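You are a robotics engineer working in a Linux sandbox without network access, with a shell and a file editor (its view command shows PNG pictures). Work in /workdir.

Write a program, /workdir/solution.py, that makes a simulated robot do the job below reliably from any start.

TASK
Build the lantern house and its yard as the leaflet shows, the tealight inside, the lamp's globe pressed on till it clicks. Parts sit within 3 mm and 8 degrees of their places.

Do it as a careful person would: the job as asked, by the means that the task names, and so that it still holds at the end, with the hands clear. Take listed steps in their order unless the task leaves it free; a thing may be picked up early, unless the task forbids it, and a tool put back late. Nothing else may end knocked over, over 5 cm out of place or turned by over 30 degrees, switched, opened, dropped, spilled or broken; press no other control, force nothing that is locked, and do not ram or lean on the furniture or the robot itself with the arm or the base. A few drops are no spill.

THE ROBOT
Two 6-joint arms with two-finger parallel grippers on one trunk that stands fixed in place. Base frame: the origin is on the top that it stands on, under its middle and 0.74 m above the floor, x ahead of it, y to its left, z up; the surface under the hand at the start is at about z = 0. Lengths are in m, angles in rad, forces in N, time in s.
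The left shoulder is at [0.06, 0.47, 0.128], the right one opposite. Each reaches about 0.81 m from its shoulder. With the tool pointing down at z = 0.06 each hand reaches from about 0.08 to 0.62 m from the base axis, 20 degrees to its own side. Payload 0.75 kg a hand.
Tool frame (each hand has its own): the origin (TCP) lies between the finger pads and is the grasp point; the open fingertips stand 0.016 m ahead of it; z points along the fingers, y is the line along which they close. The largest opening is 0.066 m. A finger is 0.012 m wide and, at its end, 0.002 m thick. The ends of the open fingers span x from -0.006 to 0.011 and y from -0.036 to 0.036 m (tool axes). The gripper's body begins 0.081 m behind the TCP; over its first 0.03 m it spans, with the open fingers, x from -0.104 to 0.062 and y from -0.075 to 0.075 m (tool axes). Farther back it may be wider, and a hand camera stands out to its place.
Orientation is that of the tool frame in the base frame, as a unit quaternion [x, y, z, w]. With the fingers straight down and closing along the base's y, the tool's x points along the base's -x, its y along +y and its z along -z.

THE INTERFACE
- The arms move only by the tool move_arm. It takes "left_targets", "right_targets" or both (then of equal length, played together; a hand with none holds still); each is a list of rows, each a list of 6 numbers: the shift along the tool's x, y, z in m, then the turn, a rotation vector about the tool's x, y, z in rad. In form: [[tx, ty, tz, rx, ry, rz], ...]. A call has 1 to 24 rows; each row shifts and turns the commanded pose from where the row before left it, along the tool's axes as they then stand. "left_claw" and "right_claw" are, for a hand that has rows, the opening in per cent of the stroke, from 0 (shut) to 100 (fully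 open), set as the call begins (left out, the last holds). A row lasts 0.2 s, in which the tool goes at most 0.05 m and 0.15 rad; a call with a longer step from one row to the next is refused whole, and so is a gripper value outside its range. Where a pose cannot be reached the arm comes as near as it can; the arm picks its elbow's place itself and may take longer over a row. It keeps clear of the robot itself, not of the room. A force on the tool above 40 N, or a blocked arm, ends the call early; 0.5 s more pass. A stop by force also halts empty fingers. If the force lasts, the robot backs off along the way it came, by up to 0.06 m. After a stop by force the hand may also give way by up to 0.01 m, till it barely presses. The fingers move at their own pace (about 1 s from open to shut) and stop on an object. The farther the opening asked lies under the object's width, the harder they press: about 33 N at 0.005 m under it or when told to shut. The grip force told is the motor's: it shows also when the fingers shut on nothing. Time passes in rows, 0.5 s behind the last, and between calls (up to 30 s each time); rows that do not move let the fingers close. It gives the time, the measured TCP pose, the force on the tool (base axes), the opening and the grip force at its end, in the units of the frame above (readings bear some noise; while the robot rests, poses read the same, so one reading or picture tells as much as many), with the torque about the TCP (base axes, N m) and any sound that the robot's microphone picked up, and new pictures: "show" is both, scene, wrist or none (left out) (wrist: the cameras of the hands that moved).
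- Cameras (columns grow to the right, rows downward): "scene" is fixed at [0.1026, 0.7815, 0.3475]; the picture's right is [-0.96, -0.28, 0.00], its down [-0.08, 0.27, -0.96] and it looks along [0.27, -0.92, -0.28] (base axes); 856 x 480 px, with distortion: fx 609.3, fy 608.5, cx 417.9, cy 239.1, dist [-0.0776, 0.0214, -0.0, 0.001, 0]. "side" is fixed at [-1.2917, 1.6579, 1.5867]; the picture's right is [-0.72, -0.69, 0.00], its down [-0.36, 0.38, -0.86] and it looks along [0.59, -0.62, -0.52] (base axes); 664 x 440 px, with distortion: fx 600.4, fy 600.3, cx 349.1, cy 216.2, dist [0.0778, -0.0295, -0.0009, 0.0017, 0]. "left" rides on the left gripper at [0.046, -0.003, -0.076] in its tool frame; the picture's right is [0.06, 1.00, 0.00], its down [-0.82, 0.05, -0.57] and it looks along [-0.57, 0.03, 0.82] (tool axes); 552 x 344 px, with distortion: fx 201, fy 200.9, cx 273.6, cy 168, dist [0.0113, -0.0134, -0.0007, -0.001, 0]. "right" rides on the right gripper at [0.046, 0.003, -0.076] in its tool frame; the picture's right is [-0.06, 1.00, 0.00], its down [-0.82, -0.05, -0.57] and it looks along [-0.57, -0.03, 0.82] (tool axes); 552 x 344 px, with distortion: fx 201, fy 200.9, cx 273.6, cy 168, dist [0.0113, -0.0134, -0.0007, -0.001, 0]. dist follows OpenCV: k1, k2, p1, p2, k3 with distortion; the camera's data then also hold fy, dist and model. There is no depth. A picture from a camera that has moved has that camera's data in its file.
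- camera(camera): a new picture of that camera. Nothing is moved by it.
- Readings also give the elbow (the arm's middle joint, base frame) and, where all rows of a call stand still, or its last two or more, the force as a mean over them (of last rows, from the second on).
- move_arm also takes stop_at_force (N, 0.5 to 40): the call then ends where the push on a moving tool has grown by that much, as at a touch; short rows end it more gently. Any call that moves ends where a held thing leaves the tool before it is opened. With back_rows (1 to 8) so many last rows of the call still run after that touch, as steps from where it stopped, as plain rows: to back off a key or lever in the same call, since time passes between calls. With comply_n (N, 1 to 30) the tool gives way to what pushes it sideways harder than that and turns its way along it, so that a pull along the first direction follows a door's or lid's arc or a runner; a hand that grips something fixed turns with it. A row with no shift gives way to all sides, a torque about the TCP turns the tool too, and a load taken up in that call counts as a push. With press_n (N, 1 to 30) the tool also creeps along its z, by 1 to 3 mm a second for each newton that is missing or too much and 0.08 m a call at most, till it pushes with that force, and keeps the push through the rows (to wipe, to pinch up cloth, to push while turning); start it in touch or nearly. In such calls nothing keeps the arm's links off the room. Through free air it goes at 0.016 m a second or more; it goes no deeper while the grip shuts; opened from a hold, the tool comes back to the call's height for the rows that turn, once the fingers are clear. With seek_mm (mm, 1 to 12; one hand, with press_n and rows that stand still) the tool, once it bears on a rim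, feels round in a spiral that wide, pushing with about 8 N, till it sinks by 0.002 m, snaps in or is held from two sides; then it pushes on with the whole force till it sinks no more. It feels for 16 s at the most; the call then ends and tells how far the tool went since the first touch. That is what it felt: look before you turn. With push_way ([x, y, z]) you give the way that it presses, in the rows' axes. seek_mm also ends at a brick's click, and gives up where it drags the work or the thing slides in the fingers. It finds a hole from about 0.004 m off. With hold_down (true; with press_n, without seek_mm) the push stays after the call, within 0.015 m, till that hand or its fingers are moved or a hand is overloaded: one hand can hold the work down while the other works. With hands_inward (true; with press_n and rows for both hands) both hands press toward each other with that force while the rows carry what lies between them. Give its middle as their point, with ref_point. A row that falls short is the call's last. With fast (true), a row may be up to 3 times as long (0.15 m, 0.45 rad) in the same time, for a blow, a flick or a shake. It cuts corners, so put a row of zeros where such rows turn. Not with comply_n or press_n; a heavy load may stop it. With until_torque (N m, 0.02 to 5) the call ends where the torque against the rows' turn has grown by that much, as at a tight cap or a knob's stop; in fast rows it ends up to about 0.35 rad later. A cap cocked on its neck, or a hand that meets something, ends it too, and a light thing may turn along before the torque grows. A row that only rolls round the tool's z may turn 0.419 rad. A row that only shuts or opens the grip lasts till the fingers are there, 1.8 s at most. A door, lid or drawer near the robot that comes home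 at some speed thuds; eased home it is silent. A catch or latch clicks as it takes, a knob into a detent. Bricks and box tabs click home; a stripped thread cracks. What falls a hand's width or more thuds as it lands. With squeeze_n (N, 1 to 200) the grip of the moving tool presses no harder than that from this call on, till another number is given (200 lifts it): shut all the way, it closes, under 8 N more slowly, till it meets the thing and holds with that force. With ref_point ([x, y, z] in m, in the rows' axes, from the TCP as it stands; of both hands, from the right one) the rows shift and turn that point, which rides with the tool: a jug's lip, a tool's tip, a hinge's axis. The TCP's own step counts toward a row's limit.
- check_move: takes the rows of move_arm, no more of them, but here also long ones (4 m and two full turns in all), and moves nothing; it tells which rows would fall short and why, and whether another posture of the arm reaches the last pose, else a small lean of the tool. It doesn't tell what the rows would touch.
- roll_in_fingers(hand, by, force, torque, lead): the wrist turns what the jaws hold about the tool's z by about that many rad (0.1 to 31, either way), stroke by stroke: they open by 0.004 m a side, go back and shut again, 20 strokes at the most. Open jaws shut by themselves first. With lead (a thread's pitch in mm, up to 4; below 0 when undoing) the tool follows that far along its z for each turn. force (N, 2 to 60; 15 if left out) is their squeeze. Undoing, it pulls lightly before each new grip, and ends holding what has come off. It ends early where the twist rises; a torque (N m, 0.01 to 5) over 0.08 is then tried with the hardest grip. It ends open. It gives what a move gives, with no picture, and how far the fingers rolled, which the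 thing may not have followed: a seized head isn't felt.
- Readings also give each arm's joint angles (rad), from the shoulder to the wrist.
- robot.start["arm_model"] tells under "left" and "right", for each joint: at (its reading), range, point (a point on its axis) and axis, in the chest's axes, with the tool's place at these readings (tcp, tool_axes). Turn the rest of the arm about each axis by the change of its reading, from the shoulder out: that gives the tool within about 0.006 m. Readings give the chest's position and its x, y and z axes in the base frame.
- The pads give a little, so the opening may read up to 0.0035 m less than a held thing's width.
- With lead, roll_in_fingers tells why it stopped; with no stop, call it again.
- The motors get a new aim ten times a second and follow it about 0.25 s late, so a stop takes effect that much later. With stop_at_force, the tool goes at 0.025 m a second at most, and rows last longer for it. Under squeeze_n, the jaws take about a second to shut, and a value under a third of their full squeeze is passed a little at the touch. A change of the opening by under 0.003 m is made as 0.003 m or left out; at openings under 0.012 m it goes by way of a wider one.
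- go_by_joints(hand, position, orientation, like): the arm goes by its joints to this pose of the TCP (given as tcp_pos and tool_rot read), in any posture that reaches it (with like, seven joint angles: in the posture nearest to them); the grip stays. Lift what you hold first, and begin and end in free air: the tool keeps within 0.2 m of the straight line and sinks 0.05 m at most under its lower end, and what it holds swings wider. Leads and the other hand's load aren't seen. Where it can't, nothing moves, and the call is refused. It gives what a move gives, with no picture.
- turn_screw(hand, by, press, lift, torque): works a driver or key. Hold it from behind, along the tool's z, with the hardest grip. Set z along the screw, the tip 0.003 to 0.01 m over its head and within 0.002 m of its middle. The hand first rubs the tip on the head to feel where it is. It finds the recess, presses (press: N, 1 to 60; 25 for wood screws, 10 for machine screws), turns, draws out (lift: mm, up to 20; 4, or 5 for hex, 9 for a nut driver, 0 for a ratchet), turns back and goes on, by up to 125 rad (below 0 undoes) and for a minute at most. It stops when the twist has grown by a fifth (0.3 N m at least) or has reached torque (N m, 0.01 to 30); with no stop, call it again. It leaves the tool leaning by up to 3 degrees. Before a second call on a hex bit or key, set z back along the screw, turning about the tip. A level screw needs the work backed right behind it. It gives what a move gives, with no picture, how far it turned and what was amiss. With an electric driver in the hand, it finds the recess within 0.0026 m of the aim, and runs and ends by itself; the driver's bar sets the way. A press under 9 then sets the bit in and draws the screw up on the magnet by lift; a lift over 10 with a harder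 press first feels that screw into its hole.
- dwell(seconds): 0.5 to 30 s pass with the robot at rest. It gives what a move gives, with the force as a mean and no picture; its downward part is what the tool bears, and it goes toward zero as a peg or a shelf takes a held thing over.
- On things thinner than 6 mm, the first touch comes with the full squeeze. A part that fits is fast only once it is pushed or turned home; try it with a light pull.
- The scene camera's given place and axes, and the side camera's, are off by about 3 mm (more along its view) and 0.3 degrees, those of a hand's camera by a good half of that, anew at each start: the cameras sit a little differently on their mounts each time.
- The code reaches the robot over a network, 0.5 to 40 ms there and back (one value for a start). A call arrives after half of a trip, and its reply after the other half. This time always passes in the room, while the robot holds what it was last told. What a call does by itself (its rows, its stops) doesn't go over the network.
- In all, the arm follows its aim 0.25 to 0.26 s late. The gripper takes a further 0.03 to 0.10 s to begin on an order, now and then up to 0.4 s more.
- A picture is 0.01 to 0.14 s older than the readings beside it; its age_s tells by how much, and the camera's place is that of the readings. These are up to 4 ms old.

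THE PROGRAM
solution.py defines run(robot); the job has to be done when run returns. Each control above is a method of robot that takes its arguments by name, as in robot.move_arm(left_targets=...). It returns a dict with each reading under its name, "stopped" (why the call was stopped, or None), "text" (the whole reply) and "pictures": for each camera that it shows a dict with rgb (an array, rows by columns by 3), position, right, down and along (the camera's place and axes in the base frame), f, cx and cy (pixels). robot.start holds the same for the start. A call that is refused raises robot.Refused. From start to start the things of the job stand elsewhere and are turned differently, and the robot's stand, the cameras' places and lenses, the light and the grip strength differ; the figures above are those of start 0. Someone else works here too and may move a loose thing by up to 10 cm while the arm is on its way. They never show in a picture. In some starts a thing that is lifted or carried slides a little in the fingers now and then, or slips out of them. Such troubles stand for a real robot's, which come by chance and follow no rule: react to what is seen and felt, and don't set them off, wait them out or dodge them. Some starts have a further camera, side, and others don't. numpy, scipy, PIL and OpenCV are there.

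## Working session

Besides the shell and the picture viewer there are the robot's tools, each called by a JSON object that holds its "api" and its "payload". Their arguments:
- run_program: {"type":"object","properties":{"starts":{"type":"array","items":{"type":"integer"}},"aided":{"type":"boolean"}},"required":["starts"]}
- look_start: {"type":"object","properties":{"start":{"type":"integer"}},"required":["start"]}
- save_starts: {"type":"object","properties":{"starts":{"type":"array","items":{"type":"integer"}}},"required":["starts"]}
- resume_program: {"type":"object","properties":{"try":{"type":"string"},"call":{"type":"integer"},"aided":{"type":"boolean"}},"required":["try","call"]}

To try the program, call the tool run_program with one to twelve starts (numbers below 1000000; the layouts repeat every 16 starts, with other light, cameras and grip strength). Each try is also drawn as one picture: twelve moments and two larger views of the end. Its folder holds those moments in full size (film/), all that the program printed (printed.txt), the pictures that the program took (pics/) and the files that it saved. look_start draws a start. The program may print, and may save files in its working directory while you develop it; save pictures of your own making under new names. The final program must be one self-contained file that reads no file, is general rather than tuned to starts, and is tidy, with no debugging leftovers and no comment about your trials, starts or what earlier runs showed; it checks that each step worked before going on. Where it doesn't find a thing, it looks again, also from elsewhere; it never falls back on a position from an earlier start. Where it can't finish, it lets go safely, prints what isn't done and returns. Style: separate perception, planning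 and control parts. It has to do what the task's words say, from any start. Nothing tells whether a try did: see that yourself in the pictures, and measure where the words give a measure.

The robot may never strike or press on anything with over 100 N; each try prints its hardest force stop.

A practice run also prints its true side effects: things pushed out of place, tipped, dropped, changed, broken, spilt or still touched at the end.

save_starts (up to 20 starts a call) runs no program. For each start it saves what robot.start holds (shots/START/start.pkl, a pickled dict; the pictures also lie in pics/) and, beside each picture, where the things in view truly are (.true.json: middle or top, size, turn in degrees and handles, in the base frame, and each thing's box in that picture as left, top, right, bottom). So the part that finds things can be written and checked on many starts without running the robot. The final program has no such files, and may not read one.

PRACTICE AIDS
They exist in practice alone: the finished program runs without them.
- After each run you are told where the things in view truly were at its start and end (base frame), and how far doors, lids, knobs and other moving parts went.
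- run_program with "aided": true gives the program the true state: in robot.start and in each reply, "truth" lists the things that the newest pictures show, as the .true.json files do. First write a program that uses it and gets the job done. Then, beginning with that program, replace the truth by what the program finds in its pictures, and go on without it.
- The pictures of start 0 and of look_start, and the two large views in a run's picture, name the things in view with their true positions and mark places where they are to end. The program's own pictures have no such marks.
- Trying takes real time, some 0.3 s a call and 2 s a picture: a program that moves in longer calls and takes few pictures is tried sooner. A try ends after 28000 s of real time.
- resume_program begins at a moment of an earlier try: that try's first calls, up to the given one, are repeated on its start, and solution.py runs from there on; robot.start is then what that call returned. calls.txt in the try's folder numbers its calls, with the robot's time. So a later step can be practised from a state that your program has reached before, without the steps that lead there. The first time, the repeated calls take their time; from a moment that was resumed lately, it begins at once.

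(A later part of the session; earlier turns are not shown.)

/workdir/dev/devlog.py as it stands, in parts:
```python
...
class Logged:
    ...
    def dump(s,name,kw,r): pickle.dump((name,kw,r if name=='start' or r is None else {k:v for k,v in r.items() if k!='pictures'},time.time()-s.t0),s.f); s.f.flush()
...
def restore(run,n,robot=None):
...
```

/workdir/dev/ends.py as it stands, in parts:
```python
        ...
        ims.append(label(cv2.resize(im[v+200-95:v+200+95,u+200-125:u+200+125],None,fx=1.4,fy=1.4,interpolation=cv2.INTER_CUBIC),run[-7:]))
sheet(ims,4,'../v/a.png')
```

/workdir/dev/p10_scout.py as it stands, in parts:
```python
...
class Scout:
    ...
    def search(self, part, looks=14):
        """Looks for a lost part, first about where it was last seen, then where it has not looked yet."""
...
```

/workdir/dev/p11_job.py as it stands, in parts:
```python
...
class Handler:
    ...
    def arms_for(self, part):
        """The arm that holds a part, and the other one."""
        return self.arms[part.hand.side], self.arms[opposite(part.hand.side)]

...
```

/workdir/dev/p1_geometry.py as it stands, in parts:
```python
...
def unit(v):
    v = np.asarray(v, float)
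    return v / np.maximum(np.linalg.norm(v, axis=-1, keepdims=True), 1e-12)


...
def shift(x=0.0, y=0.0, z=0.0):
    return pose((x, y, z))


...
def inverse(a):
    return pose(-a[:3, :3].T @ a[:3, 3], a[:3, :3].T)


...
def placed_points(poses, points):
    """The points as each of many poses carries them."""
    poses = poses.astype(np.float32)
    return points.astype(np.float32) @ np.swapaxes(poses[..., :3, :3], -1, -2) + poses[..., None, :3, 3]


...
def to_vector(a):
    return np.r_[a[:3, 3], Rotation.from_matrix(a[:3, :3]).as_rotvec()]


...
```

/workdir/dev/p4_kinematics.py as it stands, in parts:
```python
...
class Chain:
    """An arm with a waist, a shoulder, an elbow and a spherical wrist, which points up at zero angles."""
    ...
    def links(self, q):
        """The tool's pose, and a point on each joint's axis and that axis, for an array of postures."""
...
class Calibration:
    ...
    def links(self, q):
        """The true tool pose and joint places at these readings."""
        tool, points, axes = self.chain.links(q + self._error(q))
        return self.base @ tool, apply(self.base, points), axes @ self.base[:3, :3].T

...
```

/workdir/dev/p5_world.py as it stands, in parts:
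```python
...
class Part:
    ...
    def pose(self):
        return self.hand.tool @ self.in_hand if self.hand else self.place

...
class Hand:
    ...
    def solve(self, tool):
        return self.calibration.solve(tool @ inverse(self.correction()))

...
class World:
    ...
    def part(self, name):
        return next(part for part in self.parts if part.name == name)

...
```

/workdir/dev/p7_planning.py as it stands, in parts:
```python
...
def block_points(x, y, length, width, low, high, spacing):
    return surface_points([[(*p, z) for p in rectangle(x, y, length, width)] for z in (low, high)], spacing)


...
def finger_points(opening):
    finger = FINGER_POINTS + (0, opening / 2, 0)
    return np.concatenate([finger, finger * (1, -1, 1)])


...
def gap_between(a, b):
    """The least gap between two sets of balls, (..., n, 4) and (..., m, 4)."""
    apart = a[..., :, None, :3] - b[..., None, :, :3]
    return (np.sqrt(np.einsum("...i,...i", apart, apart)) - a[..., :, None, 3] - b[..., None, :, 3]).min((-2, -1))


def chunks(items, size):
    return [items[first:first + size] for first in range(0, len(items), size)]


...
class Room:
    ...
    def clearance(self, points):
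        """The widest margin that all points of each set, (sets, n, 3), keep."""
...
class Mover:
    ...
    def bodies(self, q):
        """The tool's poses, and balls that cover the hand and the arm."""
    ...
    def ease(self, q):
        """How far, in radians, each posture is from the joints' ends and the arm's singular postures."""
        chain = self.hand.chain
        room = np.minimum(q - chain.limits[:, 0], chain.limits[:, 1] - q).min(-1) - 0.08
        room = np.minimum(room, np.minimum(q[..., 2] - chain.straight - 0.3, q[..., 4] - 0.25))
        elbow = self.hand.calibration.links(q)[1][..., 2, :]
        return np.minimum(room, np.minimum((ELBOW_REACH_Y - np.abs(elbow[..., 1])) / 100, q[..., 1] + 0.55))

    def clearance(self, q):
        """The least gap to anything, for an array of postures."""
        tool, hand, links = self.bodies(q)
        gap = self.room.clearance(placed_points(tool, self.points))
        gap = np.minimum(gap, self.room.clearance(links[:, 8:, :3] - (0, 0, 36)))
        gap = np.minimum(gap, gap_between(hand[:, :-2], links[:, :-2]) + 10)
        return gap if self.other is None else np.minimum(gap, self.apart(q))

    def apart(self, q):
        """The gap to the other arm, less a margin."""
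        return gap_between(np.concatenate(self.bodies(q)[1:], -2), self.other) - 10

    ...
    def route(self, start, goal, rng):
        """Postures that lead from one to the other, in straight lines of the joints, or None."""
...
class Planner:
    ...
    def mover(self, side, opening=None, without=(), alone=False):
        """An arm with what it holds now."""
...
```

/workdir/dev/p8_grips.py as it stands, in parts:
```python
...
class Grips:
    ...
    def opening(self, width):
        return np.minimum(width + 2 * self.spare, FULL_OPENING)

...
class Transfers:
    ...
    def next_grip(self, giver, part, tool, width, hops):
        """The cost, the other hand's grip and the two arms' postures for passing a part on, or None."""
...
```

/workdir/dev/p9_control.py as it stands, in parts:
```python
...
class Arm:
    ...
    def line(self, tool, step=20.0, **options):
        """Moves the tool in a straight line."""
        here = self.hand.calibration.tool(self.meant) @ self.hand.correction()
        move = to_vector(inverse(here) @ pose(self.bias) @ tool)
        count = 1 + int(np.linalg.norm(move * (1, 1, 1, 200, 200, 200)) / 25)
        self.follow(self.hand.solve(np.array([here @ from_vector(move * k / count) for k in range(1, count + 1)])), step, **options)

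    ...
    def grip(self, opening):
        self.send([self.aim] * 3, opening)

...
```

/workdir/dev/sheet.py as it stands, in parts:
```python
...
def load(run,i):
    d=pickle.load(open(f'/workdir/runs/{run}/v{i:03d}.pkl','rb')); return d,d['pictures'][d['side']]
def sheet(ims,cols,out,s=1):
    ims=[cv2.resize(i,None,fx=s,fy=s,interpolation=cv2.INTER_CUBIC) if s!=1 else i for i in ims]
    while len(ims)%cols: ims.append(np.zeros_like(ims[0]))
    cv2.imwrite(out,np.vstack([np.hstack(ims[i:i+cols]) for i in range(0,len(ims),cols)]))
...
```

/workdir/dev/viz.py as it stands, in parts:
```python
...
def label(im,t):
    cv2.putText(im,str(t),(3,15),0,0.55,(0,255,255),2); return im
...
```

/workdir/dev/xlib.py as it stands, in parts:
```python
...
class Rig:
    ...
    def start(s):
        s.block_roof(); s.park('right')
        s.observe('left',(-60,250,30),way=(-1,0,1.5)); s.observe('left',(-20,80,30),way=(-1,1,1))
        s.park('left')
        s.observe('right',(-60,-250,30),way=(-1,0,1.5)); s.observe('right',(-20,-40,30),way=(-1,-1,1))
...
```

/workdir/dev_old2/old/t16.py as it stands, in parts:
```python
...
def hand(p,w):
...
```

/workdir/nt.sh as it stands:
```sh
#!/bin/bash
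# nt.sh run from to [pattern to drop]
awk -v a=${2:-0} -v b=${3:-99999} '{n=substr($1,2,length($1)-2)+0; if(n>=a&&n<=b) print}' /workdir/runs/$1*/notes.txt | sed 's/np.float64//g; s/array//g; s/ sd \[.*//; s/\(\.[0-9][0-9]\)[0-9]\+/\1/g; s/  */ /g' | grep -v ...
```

{"api": "run_program", "payload": {"starts": [0]}}

```text
start 0: the program crashed; ended at 16 s after 425 calls; force stops 0; side effects: none; picture: runs/027_start0/film.png
truly, at the start (base frame, m): battery tealight middle [0.277, -0.23, 0.027], turned -68.0 degrees; door wall middle [0.264, 0.286, 0.041], turned -90.0 degrees; two window wall middle [0.332, 0.286, 0.041], turned -90.0 degrees; short wall middle [0.4, 0.286, 0.041], turned -90.0 degrees; short wall middle [0.468, 0.286, 0.041], turned -90.0 degrees; picket fence middle [0.264, 0.176, 0.031], turned -90.0 degrees; picket fence middle [0.332, 0.176, 0.031], turned -90.0 degrees; picket fence middle [0.4, 0.176, 0.031], turned -90.0 degrees; tabbed fir half middle [0.334, -0.249, 0.052], turned -90.0 degrees; pointed fir half middle [0.334, -0.354, 0.049], turned -90.0 degrees; tabbed fir half middle [0.402, -0.249, 0.052], turned -90.0 degrees; pointed fir half middle [0.402, -0.354, 0.049], turned -90.0 degrees; tabbed fir half middle [0.47, -0.249, 0.052], turned -90.0 degrees; pointed fir half middle [0.47, -0.354, 0.049], turned -90.0 degrees; lamp post middle [0.254, -0.294, 0.052], turned -90.0 degrees; snowy roof middle [0.129, -0.15, 0.033], turned 173.0 degrees
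truly, at the end (base frame, m): battery tealight middle [0.277, -0.23, 0.027], turned -68.0 degrees; door wall middle [0.264, 0.286, 0.041], turned -90.0 degrees; two window wall middle [0.332, 0.286, 0.041], turned -90.0 degrees; short wall middle [0.4, 0.286, 0.041], turned -90.0 degrees; short wall middle [0.468, 0.286, 0.041], turned -90.0 degrees; picket fence middle [0.264, 0.176, 0.031], turned -90.0 degrees; picket fence middle [0.332, 0.176, 0.031], turned -90.0 degrees; picket fence middle [0.4, 0.176, 0.031], turned -90.0 degrees; tabbed fir half middle [0.334, -0.249, 0.052], turned -90.0 degrees; pointed fir half middle [0.334, -0.354, 0.049], turned -90.0 degrees; tabbed fir half middle [0.402, -0.249, 0.052], turned -90.0 degrees; pointed fir half middle [0.402, -0.354, 0.049], turned -90.0 degrees; tabbed fir half middle [0.47, -0.249, 0.052], turned -90.0 degrees; pointed fir half middle [0.47, -0.354, 0.049], turned -90.0 degrees; lamp post middle [0.254, -0.294, 0.052], turned -90.0 degrees; snowy roof middle [0.129, -0.15, 0.033], turned 173.0 degrees
ool_rot: [0.001, 1.0, 0.005, -0.003]
left_wrist_force: [-0.2, -0.4, 0.5]
left_ft_torque: [0.03, 0.0, 0.02]
left_grip_width: 0.0661
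left_grasp_force: 0.0
left_joint angles: [0.941, 0.534, 0.0, 0.719, 0.002, 1.899, 0.939]
left_elbow: [0.18, 0.3052, 0.356]
right_tcp_pos: [0.0804, -0.3651, 0.1093]
right_tool_rot: [0.218, 0.974, -0.047, -0.033]
right_wrist_force: [0.2, 2.8, 2.6]
right_ft_torque: [-0.19, 0.12, 0.0]
right_grip_width: 0.0661
right_grasp_force: 0.0
right_joint angles: [1.269, -0.759, 0.0, 2.597, 0.059, 1.405, 1.698]
right_elbow: [0.0119, -0.6258, 0.387]
the right upper arm leant on something, up to 42 N
chest position: [0.0002, -0.0001, 0.1278]
chest axes: [[1.0, 0.0, -0.0001], [0.0, 1.0, 0.0001], [0.0001, -0.0001, 1.0]]
hardest press of base, trunk or arm so far: 42 N
stops so far: 1
stopped (right hand): the arm was blocked (upper arm on something outside); the commanded pose is now the measured one
[0.09, -0.25, 0.13, 0.0, 0.0, 0.0]
t: 15.7
left_tcp_pos: [0.3466, 0.0765, 0.2496]
left_tool_rot: [0.001, 1.0, 0.005, -0.003]
left_wrist_force: [0.0, -0.7, 0.8]
left_ft_torque: [0.06, 0.01, 0.01]
left_grip_width: 0.0661
left_grasp_force: 0.0
left_joint angles: [0.941, 0.534, 0.0, 0.719, 0.002, 1.899, 0.939]
left_elbow: [0.18, 0.3052, 0.356]
right_tcp_pos: [0.0805, -0.3652, 0.1092]
right_tool_rot: [0.218, 0.974, -0.047, -0.032]
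right_wrist_force: [0.0, 1.8, 2.8]
right_ft_torque: [-0.07, 0.01, 0.01]
right_grip_width: 0.0661
right_grasp_force: 0.0
right_joint angles: [1.271, -0.759, 0.0, 2.597, 0.059, 1.405, 1.698]
right_elbow: [0.0119, -0.6258, 0.387]
the right upper arm leant on something, up to 26 N
chest position: [0.0002, -0.0001, 0.1278]
chest axes: [[1.0, 0.0, 0.0], [0.0, 1.0, 0.0], [0.0, 0.0, 1.0]]
hardest press of base, trunk or arm so far: 42 N
stops so far: 1
[-0.14, -0.04, 0.1, -0.02, -0.11, 0.01]
Traceback (most recent call last):
  File "solution.py", line 34, in run
    r=robot.move_arm(right_targets=rows(ts[5::-1],now)); print(vec(to_vector(inverse(ts[0])@read_pose(r,'right'))))
Refused: row 1 steps farther than a row can; nothing moved
```

```bash
cd /workdir/dev; head -c 2500 ../runs/027_start0/printed.txt; echo; cat > t21.py <<'E'
from p11_job import *
import pickle,re,collections
D=pickle.load(open('../runs/027_start0/chk.pkl','rb'))
c=collections.Counter(re.sub(r'[-\d.]+','#',t)[:170] for ts,q,t in D)
for k,v in c.most_common(8): print(v,k)
E
python3 t21.py
```

```text
[[-3.05  3.05]
 [-1.82  1.22]
 [ 0.03  3.11]
 [-3.05  3.05]
 [-1.83  2.2 ]
 [-3.05  3.05]] [  60.2 -470.1  127.8] [ 59.59   0.   300.06] 299.96593859058646 199.70984926336757
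right hand would fall short: row 23 (row 23: the arm would meet the robot's body; short by 0.011 m and 0.0 rad; no clear posture reaches the last pose from here) dict_keys(['stopped', 'text', 'right hand would fall short', 'pictures'])
right hand would fall short: row 12, 13, 14, 15, 16, 17, 18, 19, 20, 21, 22, 23 (row 12: the arm would meet the robot's body; short by 0.009 m and 0.0 rad; no clear posture reaches the last pose from here) dict_keys(['stopped', 'text', 'right hand would fall short', 'pictures'])
right hand would fall short: row 17, 18, 19, 20, 21, 22, 23 (row 17: the arm would meet the robot's body; short by 0.005 m and 0.0 rad; no clear posture reaches the last pose from here) dict_keys(['stopped', 'text', 'right hand would fall short', 'pictures'])
right hand would fall short: row 15, 16, 17, 18, 19, 20, 21, 22, 23 (row 15: the arm would meet the robot's body; short by 0.008 m and 0.0 rad; no clear posture reaches the last pose from here) dict_keys(['stopped', 'text', 'right hand would fall short', 'pictures'])
right hand would fall short: row 16, 17, 18, 19, 20, 21, 22, 23 (row 16: the arm would meet the robot's body; short by 0.008 m and 0.0 rad; no clear posture reaches the last pose from here) dict_keys(['stopped', 'text', 'right hand would fall short', 'pictures'])
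t: 14.3
left_tcp_pos: [0.3466, 0.0766, 0.2496]
left_tool_rot: [0.001, 1.0, 0.005, -0.003]
left_wrist_force: [0.1, 0.1, 0.9]
left_ft_torque: [0.06, 0.01, -0.02]
left_grip_width: 0.0661
left_grasp_force: 0.0
left_joint angles: [0.941, 0.534, 0.0, 0.719, 0.002, 1.899, 0.939]
left_elbow: [0.18, 0.3052, 0.356]
right_tcp_pos: [0.0806, -0.3649, 0.1094]
right_tool_rot: [0.218, 0.974, -0.047, -0.033]
right_wrist_force: [1.2, 11.0, 0.8]
right_ft_torque: [0.33, -0.05, -0.09]
right_grip_width: 0.0661
right_grasp_force: 0.1
right_joint angles: [1.269, -0.759, 0.0, 2.597, 0.059, 1.403, 1.696]
right_elbow: [0.0113, -0.626, 0.387]
right hand out of reach, approached as far as the arm can: row 16 (row 16: the arm would meet the robot's body; short by 0.009 m and 0.0 rad)
right joints allow a turn about the tool's z of: [1.222, -4.712]
the right upper arm leant on something, up to 35 N
chest position: [0.0002, -0.0001, 0.1278]
chest axes: [[1.0, 0.0, -0.0001], [0.0, 1.0, 0.0], [0.0001, 0.0, 1.0]]
hardest press of base, 
108 right hand would fall short: row #, #, #, #, #, #, #, #, #, # (row #: the arm would meet the robot's body; short by # m and # rad; no clear posture reaches the last pose 
59 right hand would fall short: row #, #, #, #, #, #, #, #, # (row #: the arm would meet the robot's body; short by # m and # rad; no clear posture reaches the last pose fro
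53 right hand would fall short: row #, #, #, #, #, #, #, # (row #: the arm would meet the robot's body; short by # m and # rad; no clear posture reaches the last pose from h
41 every row is in reach
31 right hand would fall short: row #, #, #, #, #, #, #, #, #, #, # (row #: the arm would meet the robot's body; short by # m and # rad; no clear posture reaches the last po
23 right hand would fall short: row #, #, #, #, #, #, # (row #: the arm would meet the robot's body; short by # m and # rad; no clear posture reaches the last pose from here
20 right hand would fall short: row #, #, #, #, #, #, #, #, #, #, #, # (row #: the arm would meet the robot's body; short by # m and # rad; no clear posture reaches the last
16 right hand would fall short: row #, #, #, #, #, # (row #: the arm would meet the robot's body; short by # m and # rad; no clear posture reaches the last pose from here)
```

```bash
cd /workdir/dev; cat > t21.py <<'E'
from p11_job import *
import pickle,re,collections
import matplotlib
E
python3 t21.py 2>&1 | tail -1; cat plot.py; cat > t21.py <<'E'
from p11_job import *
import pickle,re,collections
D=pickle.load(open('../runs/027_start0/chk.pkl','rb'))
st=pickle.load(open('../shots/0/start.pkl','rb')); ch=Chain(st,'right')
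B=[];FREE=[]
for ts,q,t in D:
    m=re.search(r'\(row (\d+): (.*?); short by ([\d.]+) m and ([\d.]+)',t)
    if not m: FREE+=list(ts); continue
    k=int(m.group(1))-4
    if k<1 or 'body' not in m.group(2): print(t[:200]); continue
    b=ts[k].copy(); b[:3,3]+=unit(ts[0,:3,3]-ts[1,:3,3])*float(m.group(3))*1000; B.append(b); FREE+=list(ts[:k])
B=np.array(B); FREE=np.array(FREE); print(len(B),len(FREE))
pickle.dump((B,FREE),open('chk2.pkl','wb'))
P=np.concatenate([finger_points(66),BODY_POINTS])
def feats(T):
    p=placed_points(T,P)-ch.shoulder*(1,1,0); r=np.hypot(p[...,0],p[...,1]); z=p[...,2]
    def cyl(R,H): return np.hypot(np.maximum(r-R,0),np.maximum(z-H,0))+np.minimum(np.maximum(r-R,z-H),0)
    _,pts,_=ch.links(ch.solve(T)); a,b=pts[:,1]-ch.shoulder*(1,1,0),pts[:,2]-ch.shoulder*(1,1,0)
    s=np.clip(np.einsum('nij,nj->ni',p-a[:,None],b-a)/np.sum((b-a)**2,1)[:,None],0,1)
    up=np.linalg.norm(p-a[:,None]-s[...,None]*(b-a)[:,None],axis=2)
    return cyl(66,158),cyl(100,20),up,r,z
c,pl,up,r,z=feats(B)
o=np.argsort(B[:,2,3])
for i in o[::6]:
    j=c[i].argmin(); k=pl[i].argmin()
    print('h %3.0f r %3.0f tilt %2.0f | cyl %5.1f at z %3.0f pt %-20s| plate %5.1f z %3.0f| upper %3.0f q2 %.2f q3 %.2f'%(B[i,2,3],np.hypot(*(B[i,:2,3]-ch.shoulder[:2])),np.degrees(np.arccos(-B[i,2,2])),c[i,j],z[i,j],P[j].round(),pl[i,k],z[i,k],up[i].min(),*ch.solve(B[i])[1:3]))
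E
python3 t21.py
```

```text
ModuleNotFoundError: No module named 'matplotlib'
import cv2, numpy as np
COL=[(200,0,0),(0,0,220),(0,150,0),(0,140,220),(180,0,180),(120,120,0)]
def plot(series,title='',w=540,h=300,dots=True,lines=True):
    im=np.full((h,w,3),255,np.uint8)
    xs=np.concatenate([np.asarray(s[0],float) for s in series]); ys=np.concatenate([np.asarray(s[1],float) for s in series])
    x0,x1,y0,y1=xs.min(),xs.max()+1e-9,ys.min(),ys.max()+1e-9
    f=lambda x,y:(int(45+(x-x0)/(x1-x0)*(w-55)),int(h-20-(y-y0)/(y1-y0)*(h-40)))
    def ticks(a,b):
        s=10**np.floor(np.log10((b-a)/3)); s*=[k for k in (1,2,5,10) if (b-a)/(s*k)<9][0]; return np.arange(np.ceil(a/s)*s,b,s)
    for t in ticks(y0,y1): cv2.line(im,f(x0,t),f(x1,t),(220,220,220)); cv2.putText(im,'%.4g'%(round(t,9)+0),(0,f(x0,t)[1]+4),0,0.38,(0,0,0))
    for t in ticks(x0,x1): cv2.line(im,f(t,y0),f(t,y1),(220,220,220)); cv2.putText(im,'%.4g'%(round(t,9)+0),(f(t,y0)[0]-10,h-5),0,0.38,(0,0,0))
    for k,s in enumerate(series):
        p=[f(x,y) for x,y in zip(s[0],s[1])]
        if lines: cv2.polylines(im,[np.array(p)],False,COL[k%6],1,cv2.LINE_AA)
        if dots:
            for q in p: cv2.circle(im,q,2,COL[k%6],-1)
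    cv2.putText(im,title,(50,13),0,0.45,(0,0,0)); return im
right hand would fall short: row 19, 20, 21, 22, 23 (row 19: joint 6 at its end (1 is at the shoulder); short by 0.005 m and 0.0 rad; no clear posture reaches the last pose from here)
right hand would fall short: row 4, 19, 20, 21, 22, 23 (row 4: the arm would meet the robot's body; short by 0.064 m and 0.349 rad; no clear posture reaches the last pose from here)
377 5025
h  12 r 100 tilt 48 | cyl  12.9 at z 144 pt [-109.  -24.  -83.] | plate -11.9 z -12| upper  68 q2 0.16 q3 2.52
h  14 r 137 tilt 50 | cyl  36.0 at z  29 pt [ -2. -35.  16.]    | plate   6.1 z  24| upper 130 q2 0.27 q3 2.34
h  14 r 128 tilt 51 | cyl  42.4 at z  22 pt [-2. 35. 16.]       | plate   8.5 z  21| upper 113 q2 0.27 q3 2.36
h  16 r 134 tilt 19 | cyl  33.5 at z  73 pt [ 26. -61. -43.]    | plate   4.4 z  19| upper 107 q2 -0.18 q3 2.62
h  17 r 140 tilt 42 | cyl  36.0 at z  21 pt [ -2. -35.  16.]    | plate   2.2 z  21| upper 115 q2 0.12 q3 2.44
h  18 r 145 tilt 57 | cyl  51.1 at z  36 pt [ -2. -35.  16.]    | plate  22.7 z  34| upper 140 q2 0.36 q3 2.26
h  19 r 115 tilt 57 | cyl  28.9 at z  15 pt [-2. 35. 16.]       | plate  -4.8 z  15| upper  93 q2 0.31 q3 2.37
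h  21 r 143 tilt 50 | cyl  43.4 at z  37 pt [  9. -35.  16.]    | plate  18.6 z  34| upper 133 q2 0.26 q3 2.32
h  22 r 150 tilt 34 | cyl  27.6 at z 105 pt [-28.  74. -73.]    | plate  11.0 z  24| upper  96 q2 -0.07 q3 2.58
h  23 r 177 tilt 25 | cyl  26.0 at z  91 pt [ 28.  74. -85.]    | plate  28.2 z  36| upper  96 q2 -0.27 q3 2.71
h  24 r 115 tilt 40 | cyl  13.6 at z 159 pt [-109.   24.  -83.] | plate   4.9 z   4| upper  70 q2 0.04 q3 2.51
h  26 r 149 tilt 26 | cyl  37.3 at z 122 pt [ 28. -74. -73.]    | plate  10.7 z  24| upper 103 q2 -0.10 q3 2.53
h  26 r 155 tilt 19 | cyl  38.0 at z 119 pt [ 28.  74. -73.]    | plate  16.8 z  21| upper 104 q2 -0.15 q3 2.54
h  27 r 147 tilt 62 | cyl  45.2 at z  33 pt [  9. -35.  16.]    | plate  17.3 z  33| upper 134 q2 0.37 q3 2.28
h  28 r 125 tilt 51 | cyl  47.7 at z  29 pt [ -2. -33.  16.]    | plate  16.4 z  29| upper  94 q2 0.21 q3 2.38
h  29 r 132 tilt 58 | cyl  44.9 at z  39 pt [ 9. 33. 16.]       | plate  20.0 z  32| upper 142 q2 0.32 q3 2.30
h  30 r 116 tilt 45 | cyl  21.8 at z 163 pt [-109.   24.  -83.] | plate   4.9 z   7| upper  74 q2 0.08 q3 2.48
h  30 r 151 tilt 38 | cyl  46.4 at z  98 pt [-26.  61. -43.]    | plate  13.8 z  25| upper 112 q2 0.02 q3 2.47
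h  32 r 136 tilt 56 | cyl  40.4 at z  50 pt [  9. -35.  16.]    | plate  26.6 z  44| upper 131 q2 0.29 q3 2.30
h  33 r 116 tilt 48 | cyl  34.8 at z 162 pt [-109.  -24.  -83.] | plate   8.7 z   7| upper  85 q2 0.12 q3 2.45
h  34 r 175 tilt 13 | cyl  36.3 at z 109 pt [-28. -74. -73.]    | plate  37.3 z  35| upper 104 q2 -0.29 q3 2.61
h  34 r 134 tilt 42 | cyl  40.1 at z  27 pt [  9. -35.  16.]    | plate   9.2 z  27| upper 127 q2 0.07 q3 2.43
h  34 r 163 tilt 17 | cyl  33.5 at z 121 pt [-28.  74. -73.]    | plate  26.4 z  28| upper 100 q2 -0.24 q3 2.58
h  35 r 118 tilt 49 | cyl  39.7 at z  38 pt [-2. 33. 16.]       | plate  13.4 z  13| upper  88 q2 0.14 q3 2.42
h  35 r 130 tilt 15 | cyl  20.1 at z 124 pt [ 62. -15. -77.]    | plate  17.0 z  27| upper  86 q2 -0.34 q3 2.65
h  36 r 131 tilt 24 | cyl  -0.9 at z 157 pt [-109.  -24.  -83.] | plate  13.9 z  24| upper  63 q2 -0.20 q3 2.57
h  37 r 161 tilt 20 | cyl  37.5 at z 127 pt [ 28. -74. -73.]    | plate  27.1 z  32| upper 104 q2 -0.19 q3 2.54
h  38 r 124 tilt 25 | cyl   0.2 at z 156 pt [-109.   24.  -83.] | plate  15.1 z  32| upper  66 q2 -0.21 q3 2.57
h  39 r 148 tilt 44 | cyl  48.4 at z  51 pt [ 9. 35. 16.]       | plate  33.0 z  47| upper 130 q2 0.14 q3 2.33
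h  39 r 157 tilt 29 | cyl  43.8 at z 124 pt [ 14. -74. -73.]    | plate  23.3 z  35| upper 110 q2 -0.12 q3 2.51
h  40 r 147 tilt 20 | cyl   3.3 at z 130 pt [  62.   15. -106.] | plate  41.4 z  38| upper  69 q2 -0.57 q3 2.80
h  41 r 163 tilt 18 | cyl  33.1 at z 127 pt [ 28. -74. -73.]    | plate  32.1 z  34| upper  99 q2 -0.26 q3 2.57
h  42 r 160 tilt 15 | cyl  34.6 at z 132 pt [-28.  74. -73.]    | plate  32.1 z  35| upper 101 q2 -0.26 q3 2.55
h  44 r 136 tilt 39 | cyl  39.6 at z 178 pt [-109.   24.  -83.] | plate  18.0 z  34| upper  88 q2 0.01 q3 2.43
h  45 r 151 tilt 59 | cyl  48.7 at z  42 pt [ -2. -35.  16.]    | plate  22.2 z  34| upper 117 q2 0.27 q3 2.32
h  46 r 140 tilt 31 | cyl  35.5 at z 135 pt [ 62.  15. -77.]    | plate  13.2 z  27| upper 102 q2 -0.20 q3 2.58
h  47 r 143 tilt 47 | cyl  39.5 at z  58 pt [  9. -35.  16.]    | plate  33.0 z  52| upper 120 q2 0.12 q3 2.35
h  48 r 146 tilt 36 | cyl  34.8 at z 129 pt [ 62. -15. -77.]    | plate  18.1 z  24| upper 101 q2 -0.17 q3 2.59
h  49 r 172 tilt  2 | cyl  30.1 at z 121 pt [-28. -74. -73.]    | plate  43.4 z  39| upper  96 q2 -0.43 q3 2.63
h  50 r 135 tilt 38 | cyl  46.2 at z  53 pt [-2. 35. 16.]       | plate  34.3 z  50| upper 109 q2 -0.02 q3 2.42
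h  51 r 160 tilt 32 | cyl  32.0 at z 136 pt [-28. -74. -73.]    | plate  28.6 z  37| upper  98 q2 -0.19 q3 2.55
h  51 r 121 tilt 56 | cyl  40.5 at z  67 pt [ 9. 33. 16.]       | plate  10.0 z  27| upper 123 q2 0.18 q3 2.38
h  52 r 167 tilt  5 | cyl  28.3 at z 152 pt [-28. -74. -97.]    | plate  44.5 z  42| upper  94 q2 -0.44 q3 2.63
h  53 r 121 tilt 47 | cyl  29.6 at z 165 pt [-109.  -24.  -83.] | plate  14.7 z  22| upper  85 q2 0.02 q3 2.47
h  53 r 152 tilt 33 | cyl  47.5 at z  59 pt [ 9. 35. 16.]       | plate  40.7 z  58| upper 123 q2 -0.05 q3 2.39
h  55 r 132 tilt 12 | cyl  17.6 at z 142 pt [ 62. -15. -77.]    | plate  24.8 z  40| upper  85 q2 -0.44 q3 2.63
h  56 r 147 tilt 35 | cyl  26.3 at z 142 pt [ 28. -74. -73.]    | plate  38.1 z  55| upper  92 q2 -0.18 q3 2.54
h  57 r 143 tilt 41 | cyl  44.8 at z  60 pt [ 9. 35. 16.]       | plate  38.1 z  54| upper 127 q2 0.03 q3 2.36
h  58 r 151 tilt 37 | cyl  49.2 at z  65 pt [ -2. -35.  16.]    | plate  46.9 z  64| upper 118 q2 -0.04 q3 2.39
h  59 r 137 tilt 49 | cyl  43.3 at z  75 pt [-2. 35. 16.]       | plate  44.7 z  24| upper 110 q2 0.08 q3 2.38
h  60 r 127 tilt 42 | cyl  48.4 at z  54 pt [  9. -33.  16.]    | plate  34.5 z  46| upper 124 q2 -0.01 q3 2.41
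h  66 r 125 tilt 57 | cyl  39.5 at z  66 pt [-2. 35. 16.]       | plate  37.0 z  43| upper  99 q2 0.18 q3 2.32
h  76 r 140 tilt 51 | cyl  48.7 at z  78 pt [ 9. 35. 16.]       | plate  54.7 z  70| upper 125 q2 0.10 q3 2.29
h  79 r 143 tilt 25 | cyl  40.7 at z 146 pt [ 26. -61. -43.]    | plate  58.9 z  76| upper 108 q2 -0.26 q3 2.44
h  87 r 103 tilt 45 | cyl   0.2 at z 100 pt [  9. -35.  16.]    | plate  38.3 z  53| upper  72 q2 -0.13 q3 2.45
h  88 r 125 tilt 57 | cyl  48.9 at z  59 pt [-2. 33. 16.]       | plate  38.6 z  52| upper 102 q2 0.08 q3 2.34
h  97 r 134 tilt 15 | cyl  -6.7 at z 151 pt [-109.  -24.  -83.] | plate  68.6 z  75| upper  27 q2 -0.85 q3 2.69
h 107 r 112 tilt 26 | cyl  31.0 at z 166 pt [-26. -38. -43.]    | plate  62.8 z  80| upper  69 q2 -0.46 q3 2.50
h 114 r 103 tilt 57 | cyl   7.5 at z 132 pt [-2. 35. 16.]       | plate  56.6 z  76| upper  72 q2 -0.02 q3 2.35
h 121 r  69 tilt 53 | cyl -22.8 at z 128 pt [  9. -33.  16.]    | plate  79.7 z 100| upper  43 q2 -0.21 q3 2.47
h 131 r  68 tilt 56 | cyl -10.6 at z 147 pt [ 9. 33. 16.]       | plate  72.4 z  92| upper  37 q2 -0.19 q3 2.45
h 147 r  66 tilt 39 | cyl  -7.6 at z 150 pt [ -2. -33.  16.]    | plate  96.1 z 116| upper  34 q2 -0.48 q3 2.46
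h 162 r  65 tilt 49 | cyl   3.1 at z 129 pt [-2. 33. 16.]       | plate 104.6 z 125| upper  50 q2 -0.38 q3 2.42
```

```bash
cd /workdir/dev; cat > t22.py <<'E'
from p11_job import *
from viz import *
import pickle
B,FREE=pickle.load(open('chk2.pkl','rb')); T=np.concatenate([B,FREE])
sh=np.array([60.2,-470.1,0])
groups={'tips':finger_points(66)[finger_points(66)[:,2]>5],'fingers':finger_points(66)[(finger_points(66)[:,2]>-43)&(finger_points(66)[:,2]<5)],'knuckle':finger_points(66)[finger_points(66)[:,2]<=-43]}
for k,s in enumerate(HAND_BLOCKS): groups['block%d'%k]=block_points(*s,16)
ims=[]
for n,P in groups.items():
    p=(placed_points(T,P)-sh).reshape(-1,3); r=np.hypot(p[:,0],p[:,1]); z=p[:,2]
    im=np.full((520,340,3),255,np.uint8); u=(r*2).astype(int); v=(480-z*2).astype(int); ok=(u<340)&(v>=0)&(v<520)
    im[v[ok],u[ok]]=0
    for g in range(0,260,20): cv2.line(im,(0,480-2*g),(340,480-2*g),(255,180,180)); cv2.line(im,(2*g,0),(2*g,520),(255,180,180)); cv2.putText(im,str(g),(0,480-2*g),0,0.35,(0,0,255))
    ims.append(label(im,n))
sheet(ims,4,'../v/a.png')
E
python3 t22.py
```

```text
(no output)
```

View /workdir/v/a.png

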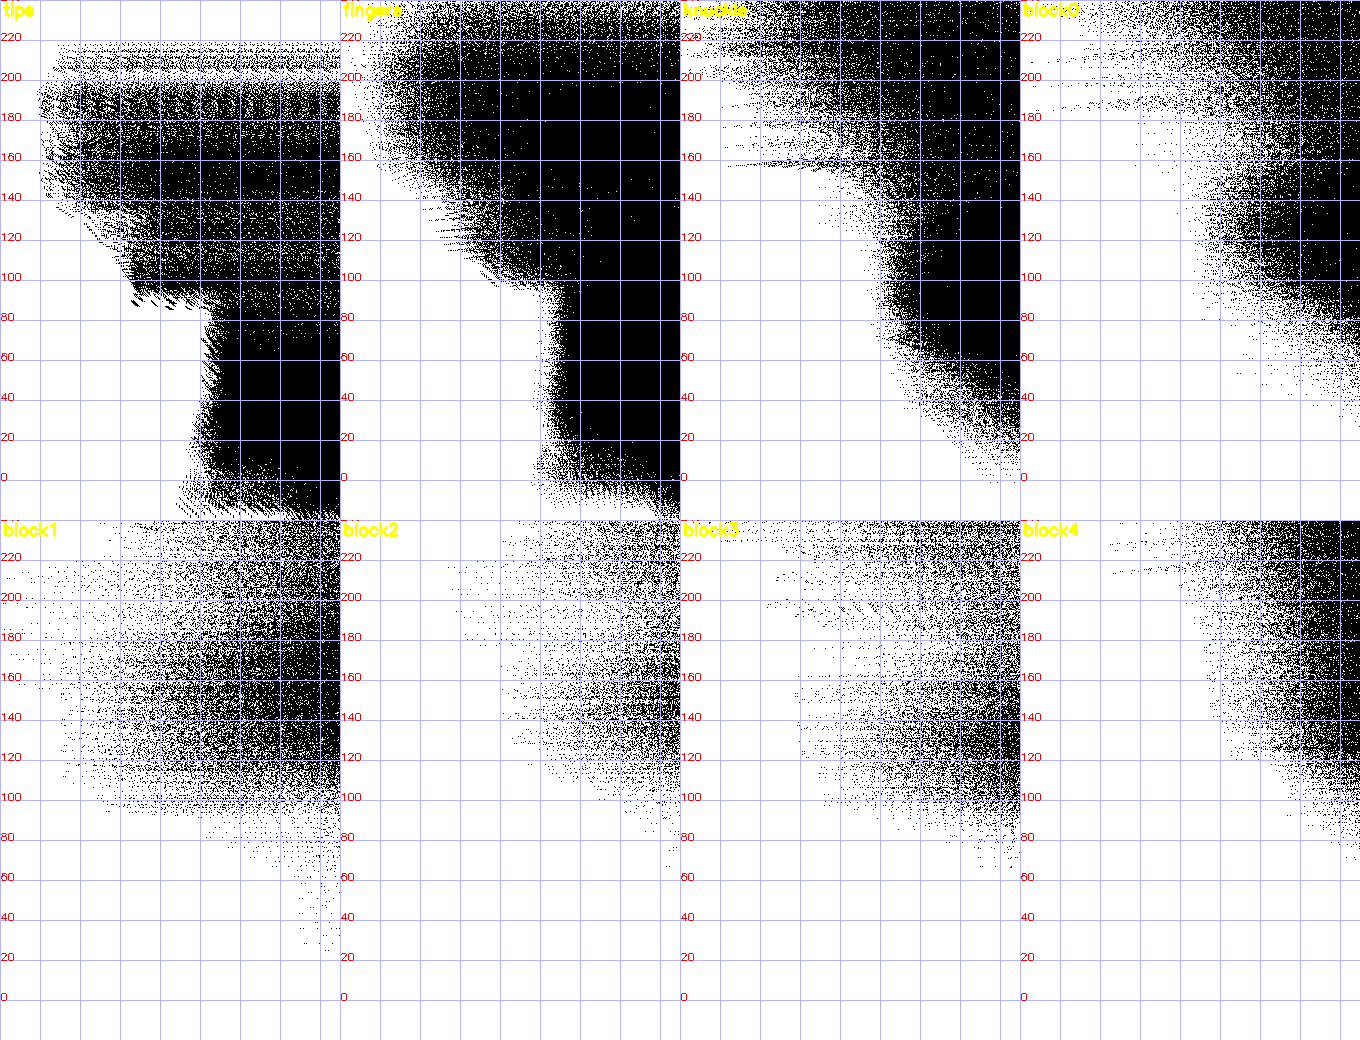

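```bash
cd /workdir/dev; cat > t22.py <<'E'
from p11_job import *
from viz import *
import pickle
B,FREE=pickle.load(open('chk2.pkl','rb')); T=np.concatenate([B,FREE])
sh=np.array([60.2,-470.1,0])
F=finger_points(66)
ims=[]
for n,P,lo,hi in (('fing 0-25',F[F[:,2]>-43],0,25),('fing 25-85',F[F[:,2]>-43],25,85),('knuckle<150',F[F[:,2]<=-43],0,150),('rail<170',block_points(*HAND_BLOCKS[0],8),0,170)):
    p=(placed_points(T,P)-sh).reshape(-1,3); p=p[(p[:,2]>lo)&(p[:,2]<hi)]
    im=np.full((480,640,3),255,np.uint8); u=(p[:,0]*3+200).astype(int); v=(450-p[:,1]*3).astype(int); ok=(u<640)&(u>=0)&(v>=0)&(v<480)
    im[v[ok],u[ok]]=0
    for g in (90,100,110,120): cv2.circle(im,(200,450),3*g,(255,100,100))
    cv2.circle(im,(200+3*16,450-3*114),31,(0,0,255),2)
    ims.append(label(im,n))
sheet(ims,2,'../v/a.png')
E
python3 t22.py
```

```text
(no output)
```

View /workdir/v/a.png

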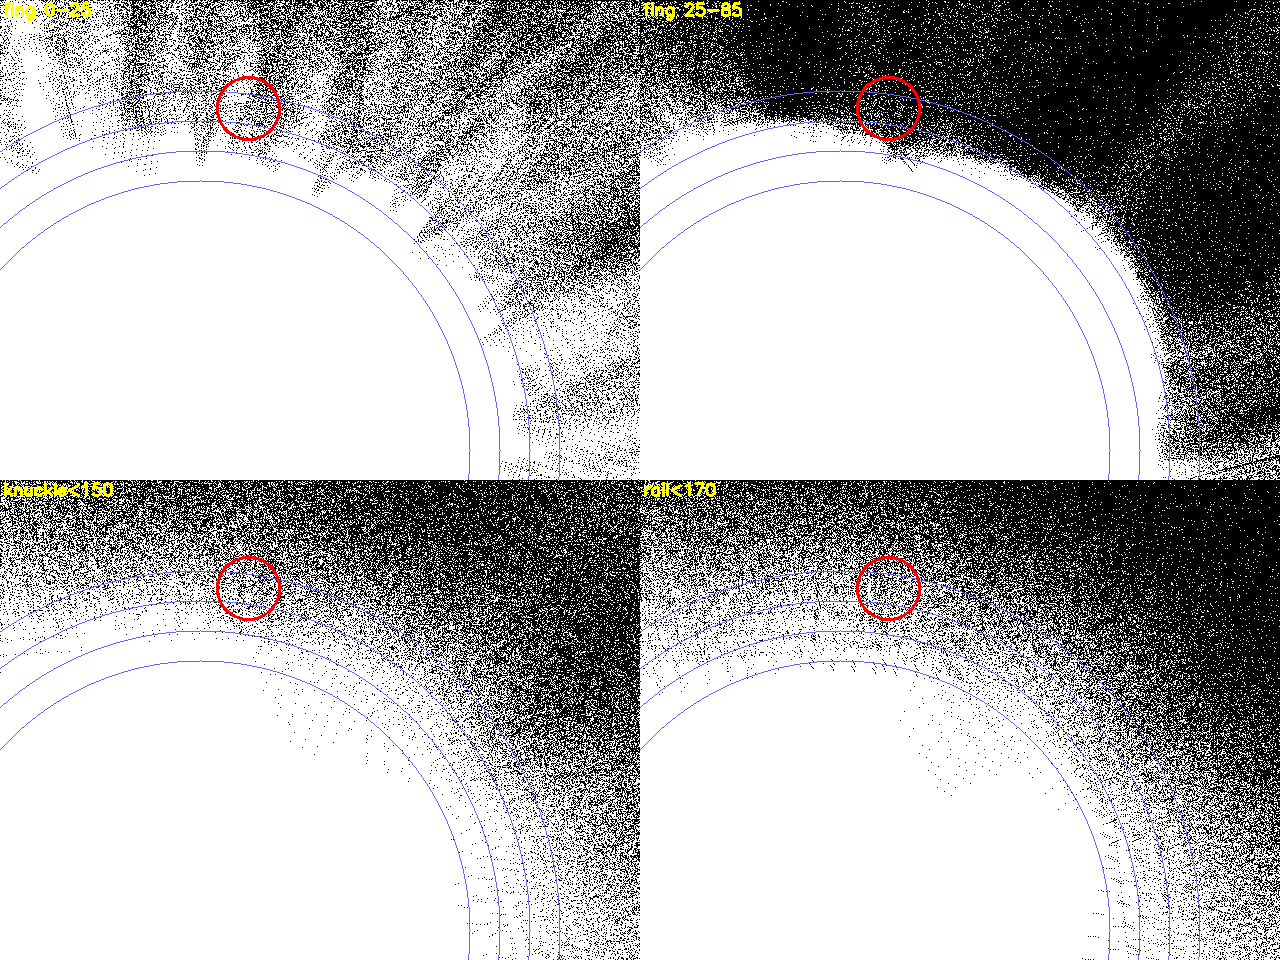

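```bash
cd /workdir/dev; cat > t22.py <<'E'
from p11_job import *
from viz import *
import pickle
B,FREE=pickle.load(open('chk2.pkl','rb')); T=np.concatenate([B,FREE])
sh=np.array([60.2,-470.1,0])
def dist(p,R,H): 
    r=np.hypot(p[...,0],p[...,1]); z=p[...,2]
    return np.hypot(np.maximum(r-R,0),np.maximum(z-H,0))+np.minimum(np.maximum(r-R,z-H),0)
T=T[np.hypot(*(T[:,:2,3]-sh[:2]).T)<190]
ims=[]
for ax,off in ((1,0),(1,33),(0,0)):
    g=np.mgrid[-120:120:3,-200:40:3].reshape(2,-1).T; P=np.zeros((len(g),3)); P[:,1-ax]=g[:,0]; P[:,2]=g[:,1]; P[:,ax]=off
    d=np.min([dist(placed_points(c,P)-sh,100,80).min(0) for c in chunks(T,200)],0).reshape(80,80).T
    im=cv2.applyColorMap(np.clip(128+5*d,0,255).astype(np.uint8),cv2.COLORMAP_JET); im[d<0]//=2
    im=cv2.resize(im,None,fx=6,fy=6,interpolation=cv2.INTER_NEAREST)
    H=np.concatenate([finger_points(66),BODY_POINTS])
    for p in H: cv2.circle(im,(int((p[1-ax]+120)*2),int((p[2]+200)*2)),1,(255,255,255))
    ims.append(label(im,'xy'[1-ax]+' '+str(off)))
sheet(ims,3,'../v/a.png')
E
python3 t22.py
```

```text
(no output)
```

View /workdir/v/a.png

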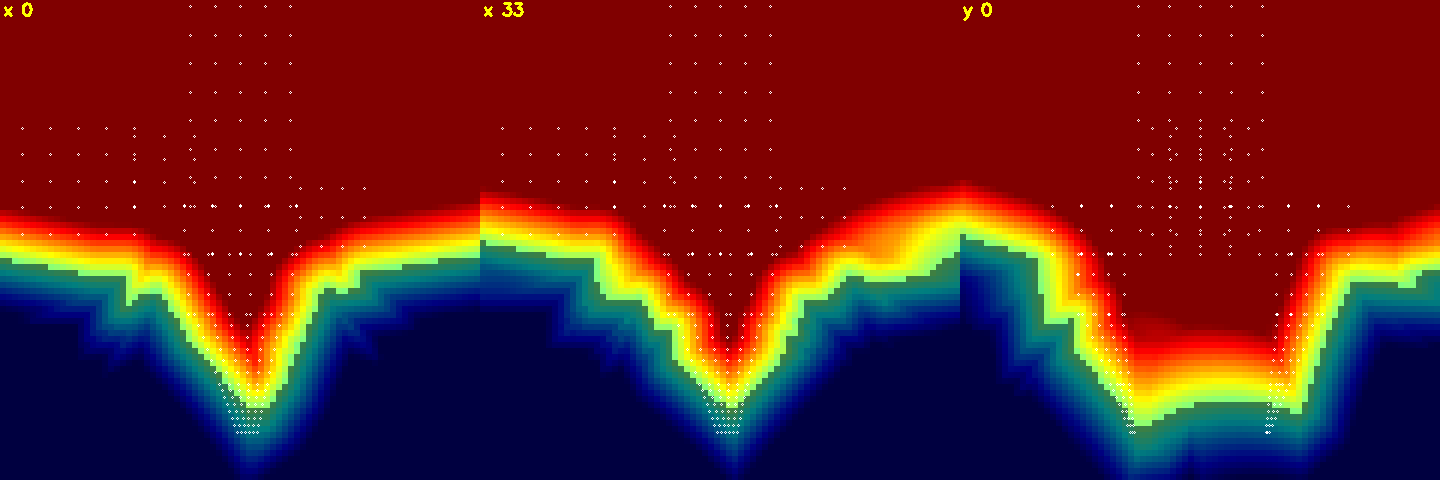

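```bash
cd /workdir/dev; cat > t23.py <<'E'
from p11_job import *
import sys
for run,n,name in (('026_start75',283,'pointed fir half 1'),('026_start75',286,'pointed fir half 1'),('026_start72',53,'tealight')):
    b=restore(run,n); h=b.handler; part=b.world.part(name); grips=GRIPS[part.kind]
    giver,taker=h.arms_for(part); print(run,n,giver.side,giver.hand.q,taker.hand.q, part.middle)
    for hops in (1,2):
        plan=h.transfers.next_grip(part.hand.side,part,inverse(part.in_hand),part.width,hops)
        if plan: break
    _,index,postures=plan; grip,width=grips.tools[index],grips.widths[index]
    print('hops',hops,postures[0], 'rel',vec(to_vector(part.in_hand@grip)))
    giver.hand.q=postures[0][0]
    for op in (66,grips.opening(width+6)):
        m=b.planner.mover(taker.side,op)
        for back in range(100,30,-10):
            q=taker.hand.solve(part.pose@grip@shift(z=-back)); tool,hand,links=m.bodies(q[None])
            print(op,back,'ease %.2f'%m.ease(q),'clear',m.clearance(q[None]),'apart',m.apart(q[None]),'self',gap_between(hand[:, :-2], links[:, :-2]) + 10, m.route(taker.hand.q,q,b.planner.rng) is not None)
E
python3 t23.py; cd ..; ./nt.sh 026_start72 22 56 ' (darkness) ' | cut -c1-150
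```

```text
026_start75 283 right [1.07 0.62 1.27 1.01 1.34 1.37] [-0.54 -0.01  1.26 -0.01  1.6   0.01] [-225.23   58.56  117.6 ]
hops 1 [[ 0.81  0.34  1.7   1.14  1.24  2.2 ]
 [-0.89  0.28  1.97 -1.52  0.99  1.16]] rel [5.26, 0.78, 58.06, -0.04, -97.65, 0.11]
66 100 ease 0.68 clear [26.] apart [43.08] self [102.64] True
66 90 ease 0.69 clear [26.] apart [34.11] self [104.39] True
66 80 ease 0.70 clear [25.35] apart [25.35] self [106.07] True
66 70 ease 0.72 clear [16.87] apart [16.87] self [107.69] True
66 60 ease 0.73 clear [8.78] apart [8.78] self [109.25] True
66 50 ease 0.75 clear [1.22] apart [1.22] self [110.74] True
66 40 ease 0.76 clear [-5.62] apart [-5.62] self [112.18] False
19.0 100 ease 0.68 clear [26.] apart [38.12] self [102.64] True
19.0 90 ease 0.69 clear [26.] apart [28.67] self [104.39] True
19.0 80 ease 0.70 clear [19.34] apart [19.34] self [106.07] True
19.0 70 ease 0.72 clear [10.19] apart [10.19] self [107.69] True
19.0 60 ease 0.73 clear [1.29] apart [1.29] self [109.25] True
19.0 50 ease 0.75 clear [-7.25] apart [-7.25] self [110.74] False
19.0 40 ease 0.76 clear [-15.24] apart [-15.24] self [112.18] False
026_start75 286 right [ 1.51  0.72  1.17 -1.03  1.02 -1.62] [-0.54 -0.01  1.26 -0.02  1.6   0.01] [-97.8  105.64  87.27]
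hops 1 [[ 0.91  0.42  2.2   2.01  1.47  1.31]
 [-1.03  0.35  1.56 -0.89  1.36  0.15]] rel [5.26, 0.78, 58.06, -0.04, -97.65, 0.11]
66 100 ease 0.49 clear [26.] apart [43.08] self [67.01] True
66 90 ease 0.52 clear [26.] apart [34.11] self [69.54] True
66 80 ease 0.55 clear [25.35] apart [25.35] self [72.03] True
66 70 ease 0.57 clear [16.87] apart [16.87] self [74.47] True
66 60 ease 0.60 clear [8.78] apart [8.78] self [76.86] True
66 50 ease 0.63 clear [1.22] apart [1.22] self [79.21] True
66 40 ease 0.65 clear [-5.62] apart [-5.62] self [81.51] False
19.0 100 ease 0.49 clear [26.] apart [38.12] self [67.01] True
19.0 90 ease 0.52 clear [26.] apart [28.67] self [69.54] True
19.0 80 ease 0.55 clear [19.34] apart [19.34] self [72.03] True
19.0 70 ease 0.57 clear [10.19] apart [10.19] self [74.47] True
19.0 60 ease 0.60 clear [1.29] apart [1.29] self [76.86] True
19.0 50 ease 0.63 clear [-7.25] apart [-7.25] self [79.21] False
19.0 40 ease 0.65 clear [-15.24] apart [-15.24] self [81.51] False
026_start72 53 left [-1.1   0.19  2.3  -2.55  0.73  0.88] [ 0.54 -0.    1.24  0.    1.61  0.  ] [-200.14   31.37  133.27]
hops 1 [[-1.52  0.36  2.1   2.43  1.04  0.05]
 [ 0.75  0.35  1.87  1.45  1.41 -0.15]] rel [4.19, -2.57, 23.47, 125.11, 124.86, -12.37]
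66 100 ease 0.50 clear [26.] apart [52.42] self [71.55] True
66 90 ease 0.52 clear [26.] apart [43.06] self [73.46] True
66 80 ease 0.54 clear [26.] apart [33.86] self [75.34] True
66 70 ease 0.56 clear [24.87] apart [24.87] self [77.21] True
66 60 ease 0.58 clear [16.17] apart [16.17] self [79.04] True
66 50 ease 0.61 clear [7.91] apart [7.91] self [80.85] True
66 40 ease 0.63 clear [0.3] apart [0.3] self [82.63] True
52.0 100 ease 0.50 clear [26.] apart [50.28] self [71.55] True
52.0 90 ease 0.52 clear [26.] apart [40.7] self [73.46] True
52.0 80 ease 0.54 clear [26.] apart [31.23] self [75.34] True
52.0 70 ease 0.56 clear [21.9] apart [21.9] self [77.21] True
52.0 60 ease 0.58 clear [12.78] apart [12.78] self [79.04] True
52.0 50 ease 0.61 clear [3.99] apart [3.99] self [80.85] True
52.0 40 ease 0.63 clear [-4.29] apart [-4.29] self [82.63] False
[22] view 9 right m 0.93 n 291 [-0.37, 0.02, 53.0, 0.0, 0.0, 0.0]
[22] fit tealight m 0.84 n 257 [0.01, -0.25, 0.77, 1.57, 1.81, 2.9]
[22] fit tealight m 0.76 n 229 [0.06, 0.0, 0.63, 0.0, 0.05, 0.53]
[22] fit tealight m 0.85 n 246 [-1.51, 0.7, 0.71, -2.51, -3.51, -1.16]
[22] fit tealight m 0.76 n 219 [-0.0, 0.04, 0.6, -0.02, -0.03, -0.23]
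[22] find tealight ((2.69), 0.75, 229, ([-196.67, -162.69, 27.13]), ([0., 0., 1.]))
[22] plan tealight right 4.98 direct 4.98 [ 0. -0. 12.] [-0.07 -0.11 -0.99]
[24] view 10 right m 0.88 n 233 [-0.04, 0.01, 69.0, 0.0, 0.0, 0.02]
[24] fit tealight m 0.92 n 162 [0.15, 0.23, 0.16, -0.58, 1.28, 0.42]
[24] fit tealight m 0.90 n 161 [-0.35, -0.3, 0.2, -0.05, 0.07, 0.39]
[26] miss [2.23 0.52 0.31]
[27] miss [-0.62 0.45 -1.27]
[28] miss [-0.11 0.11 -0.01]
[29] closed tealight 36.20 37
[34] view 11 right m 0.75 n 578 [-0.01, -0.02, 499.0, 0.0, 0.0, 0.04]
[36] view 12 left m 0.88 n 543 [-0.01, -0.02, 422.0, 0.0, 0.0, -0.03]
[36] fit tealight m 0.51 n 122 [-0.42, 0.73, -0.5, -3.19, 2.1, 0.22]
[36] fit tealight m 0.50 n 121 [-0.48, 0.75, -0.55, -3.09, 2.4, 0.58]
[36] TROUBLE the tealight has slid too far in the fingers 
[36] ===== trouble 222s
[43] view 13 right m 0.91 n 74 [0.0, 0.0, 0.0, 0.0, 0.0, 0.0]
[44] view 14 left m 0.76 n 309 [0.12, -0.04, 200.0, 0.0, 0.0, -0.03]
[44] fit tealight m 0.66 n 170 [1.03, -1.02, 0.87, 2.08, -2.73, -0.23]
[45] miss [ 0.35 -0.43 -0.06]
[46] miss [-0.41 -1. -0.42]
[47] miss [-0.7 0.19 0.84]
[48] closed tealight 36.50 37
[53] TROUBLE no clear way for the right hand to take over the tealight 
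[53] ===== trouble 304s
```

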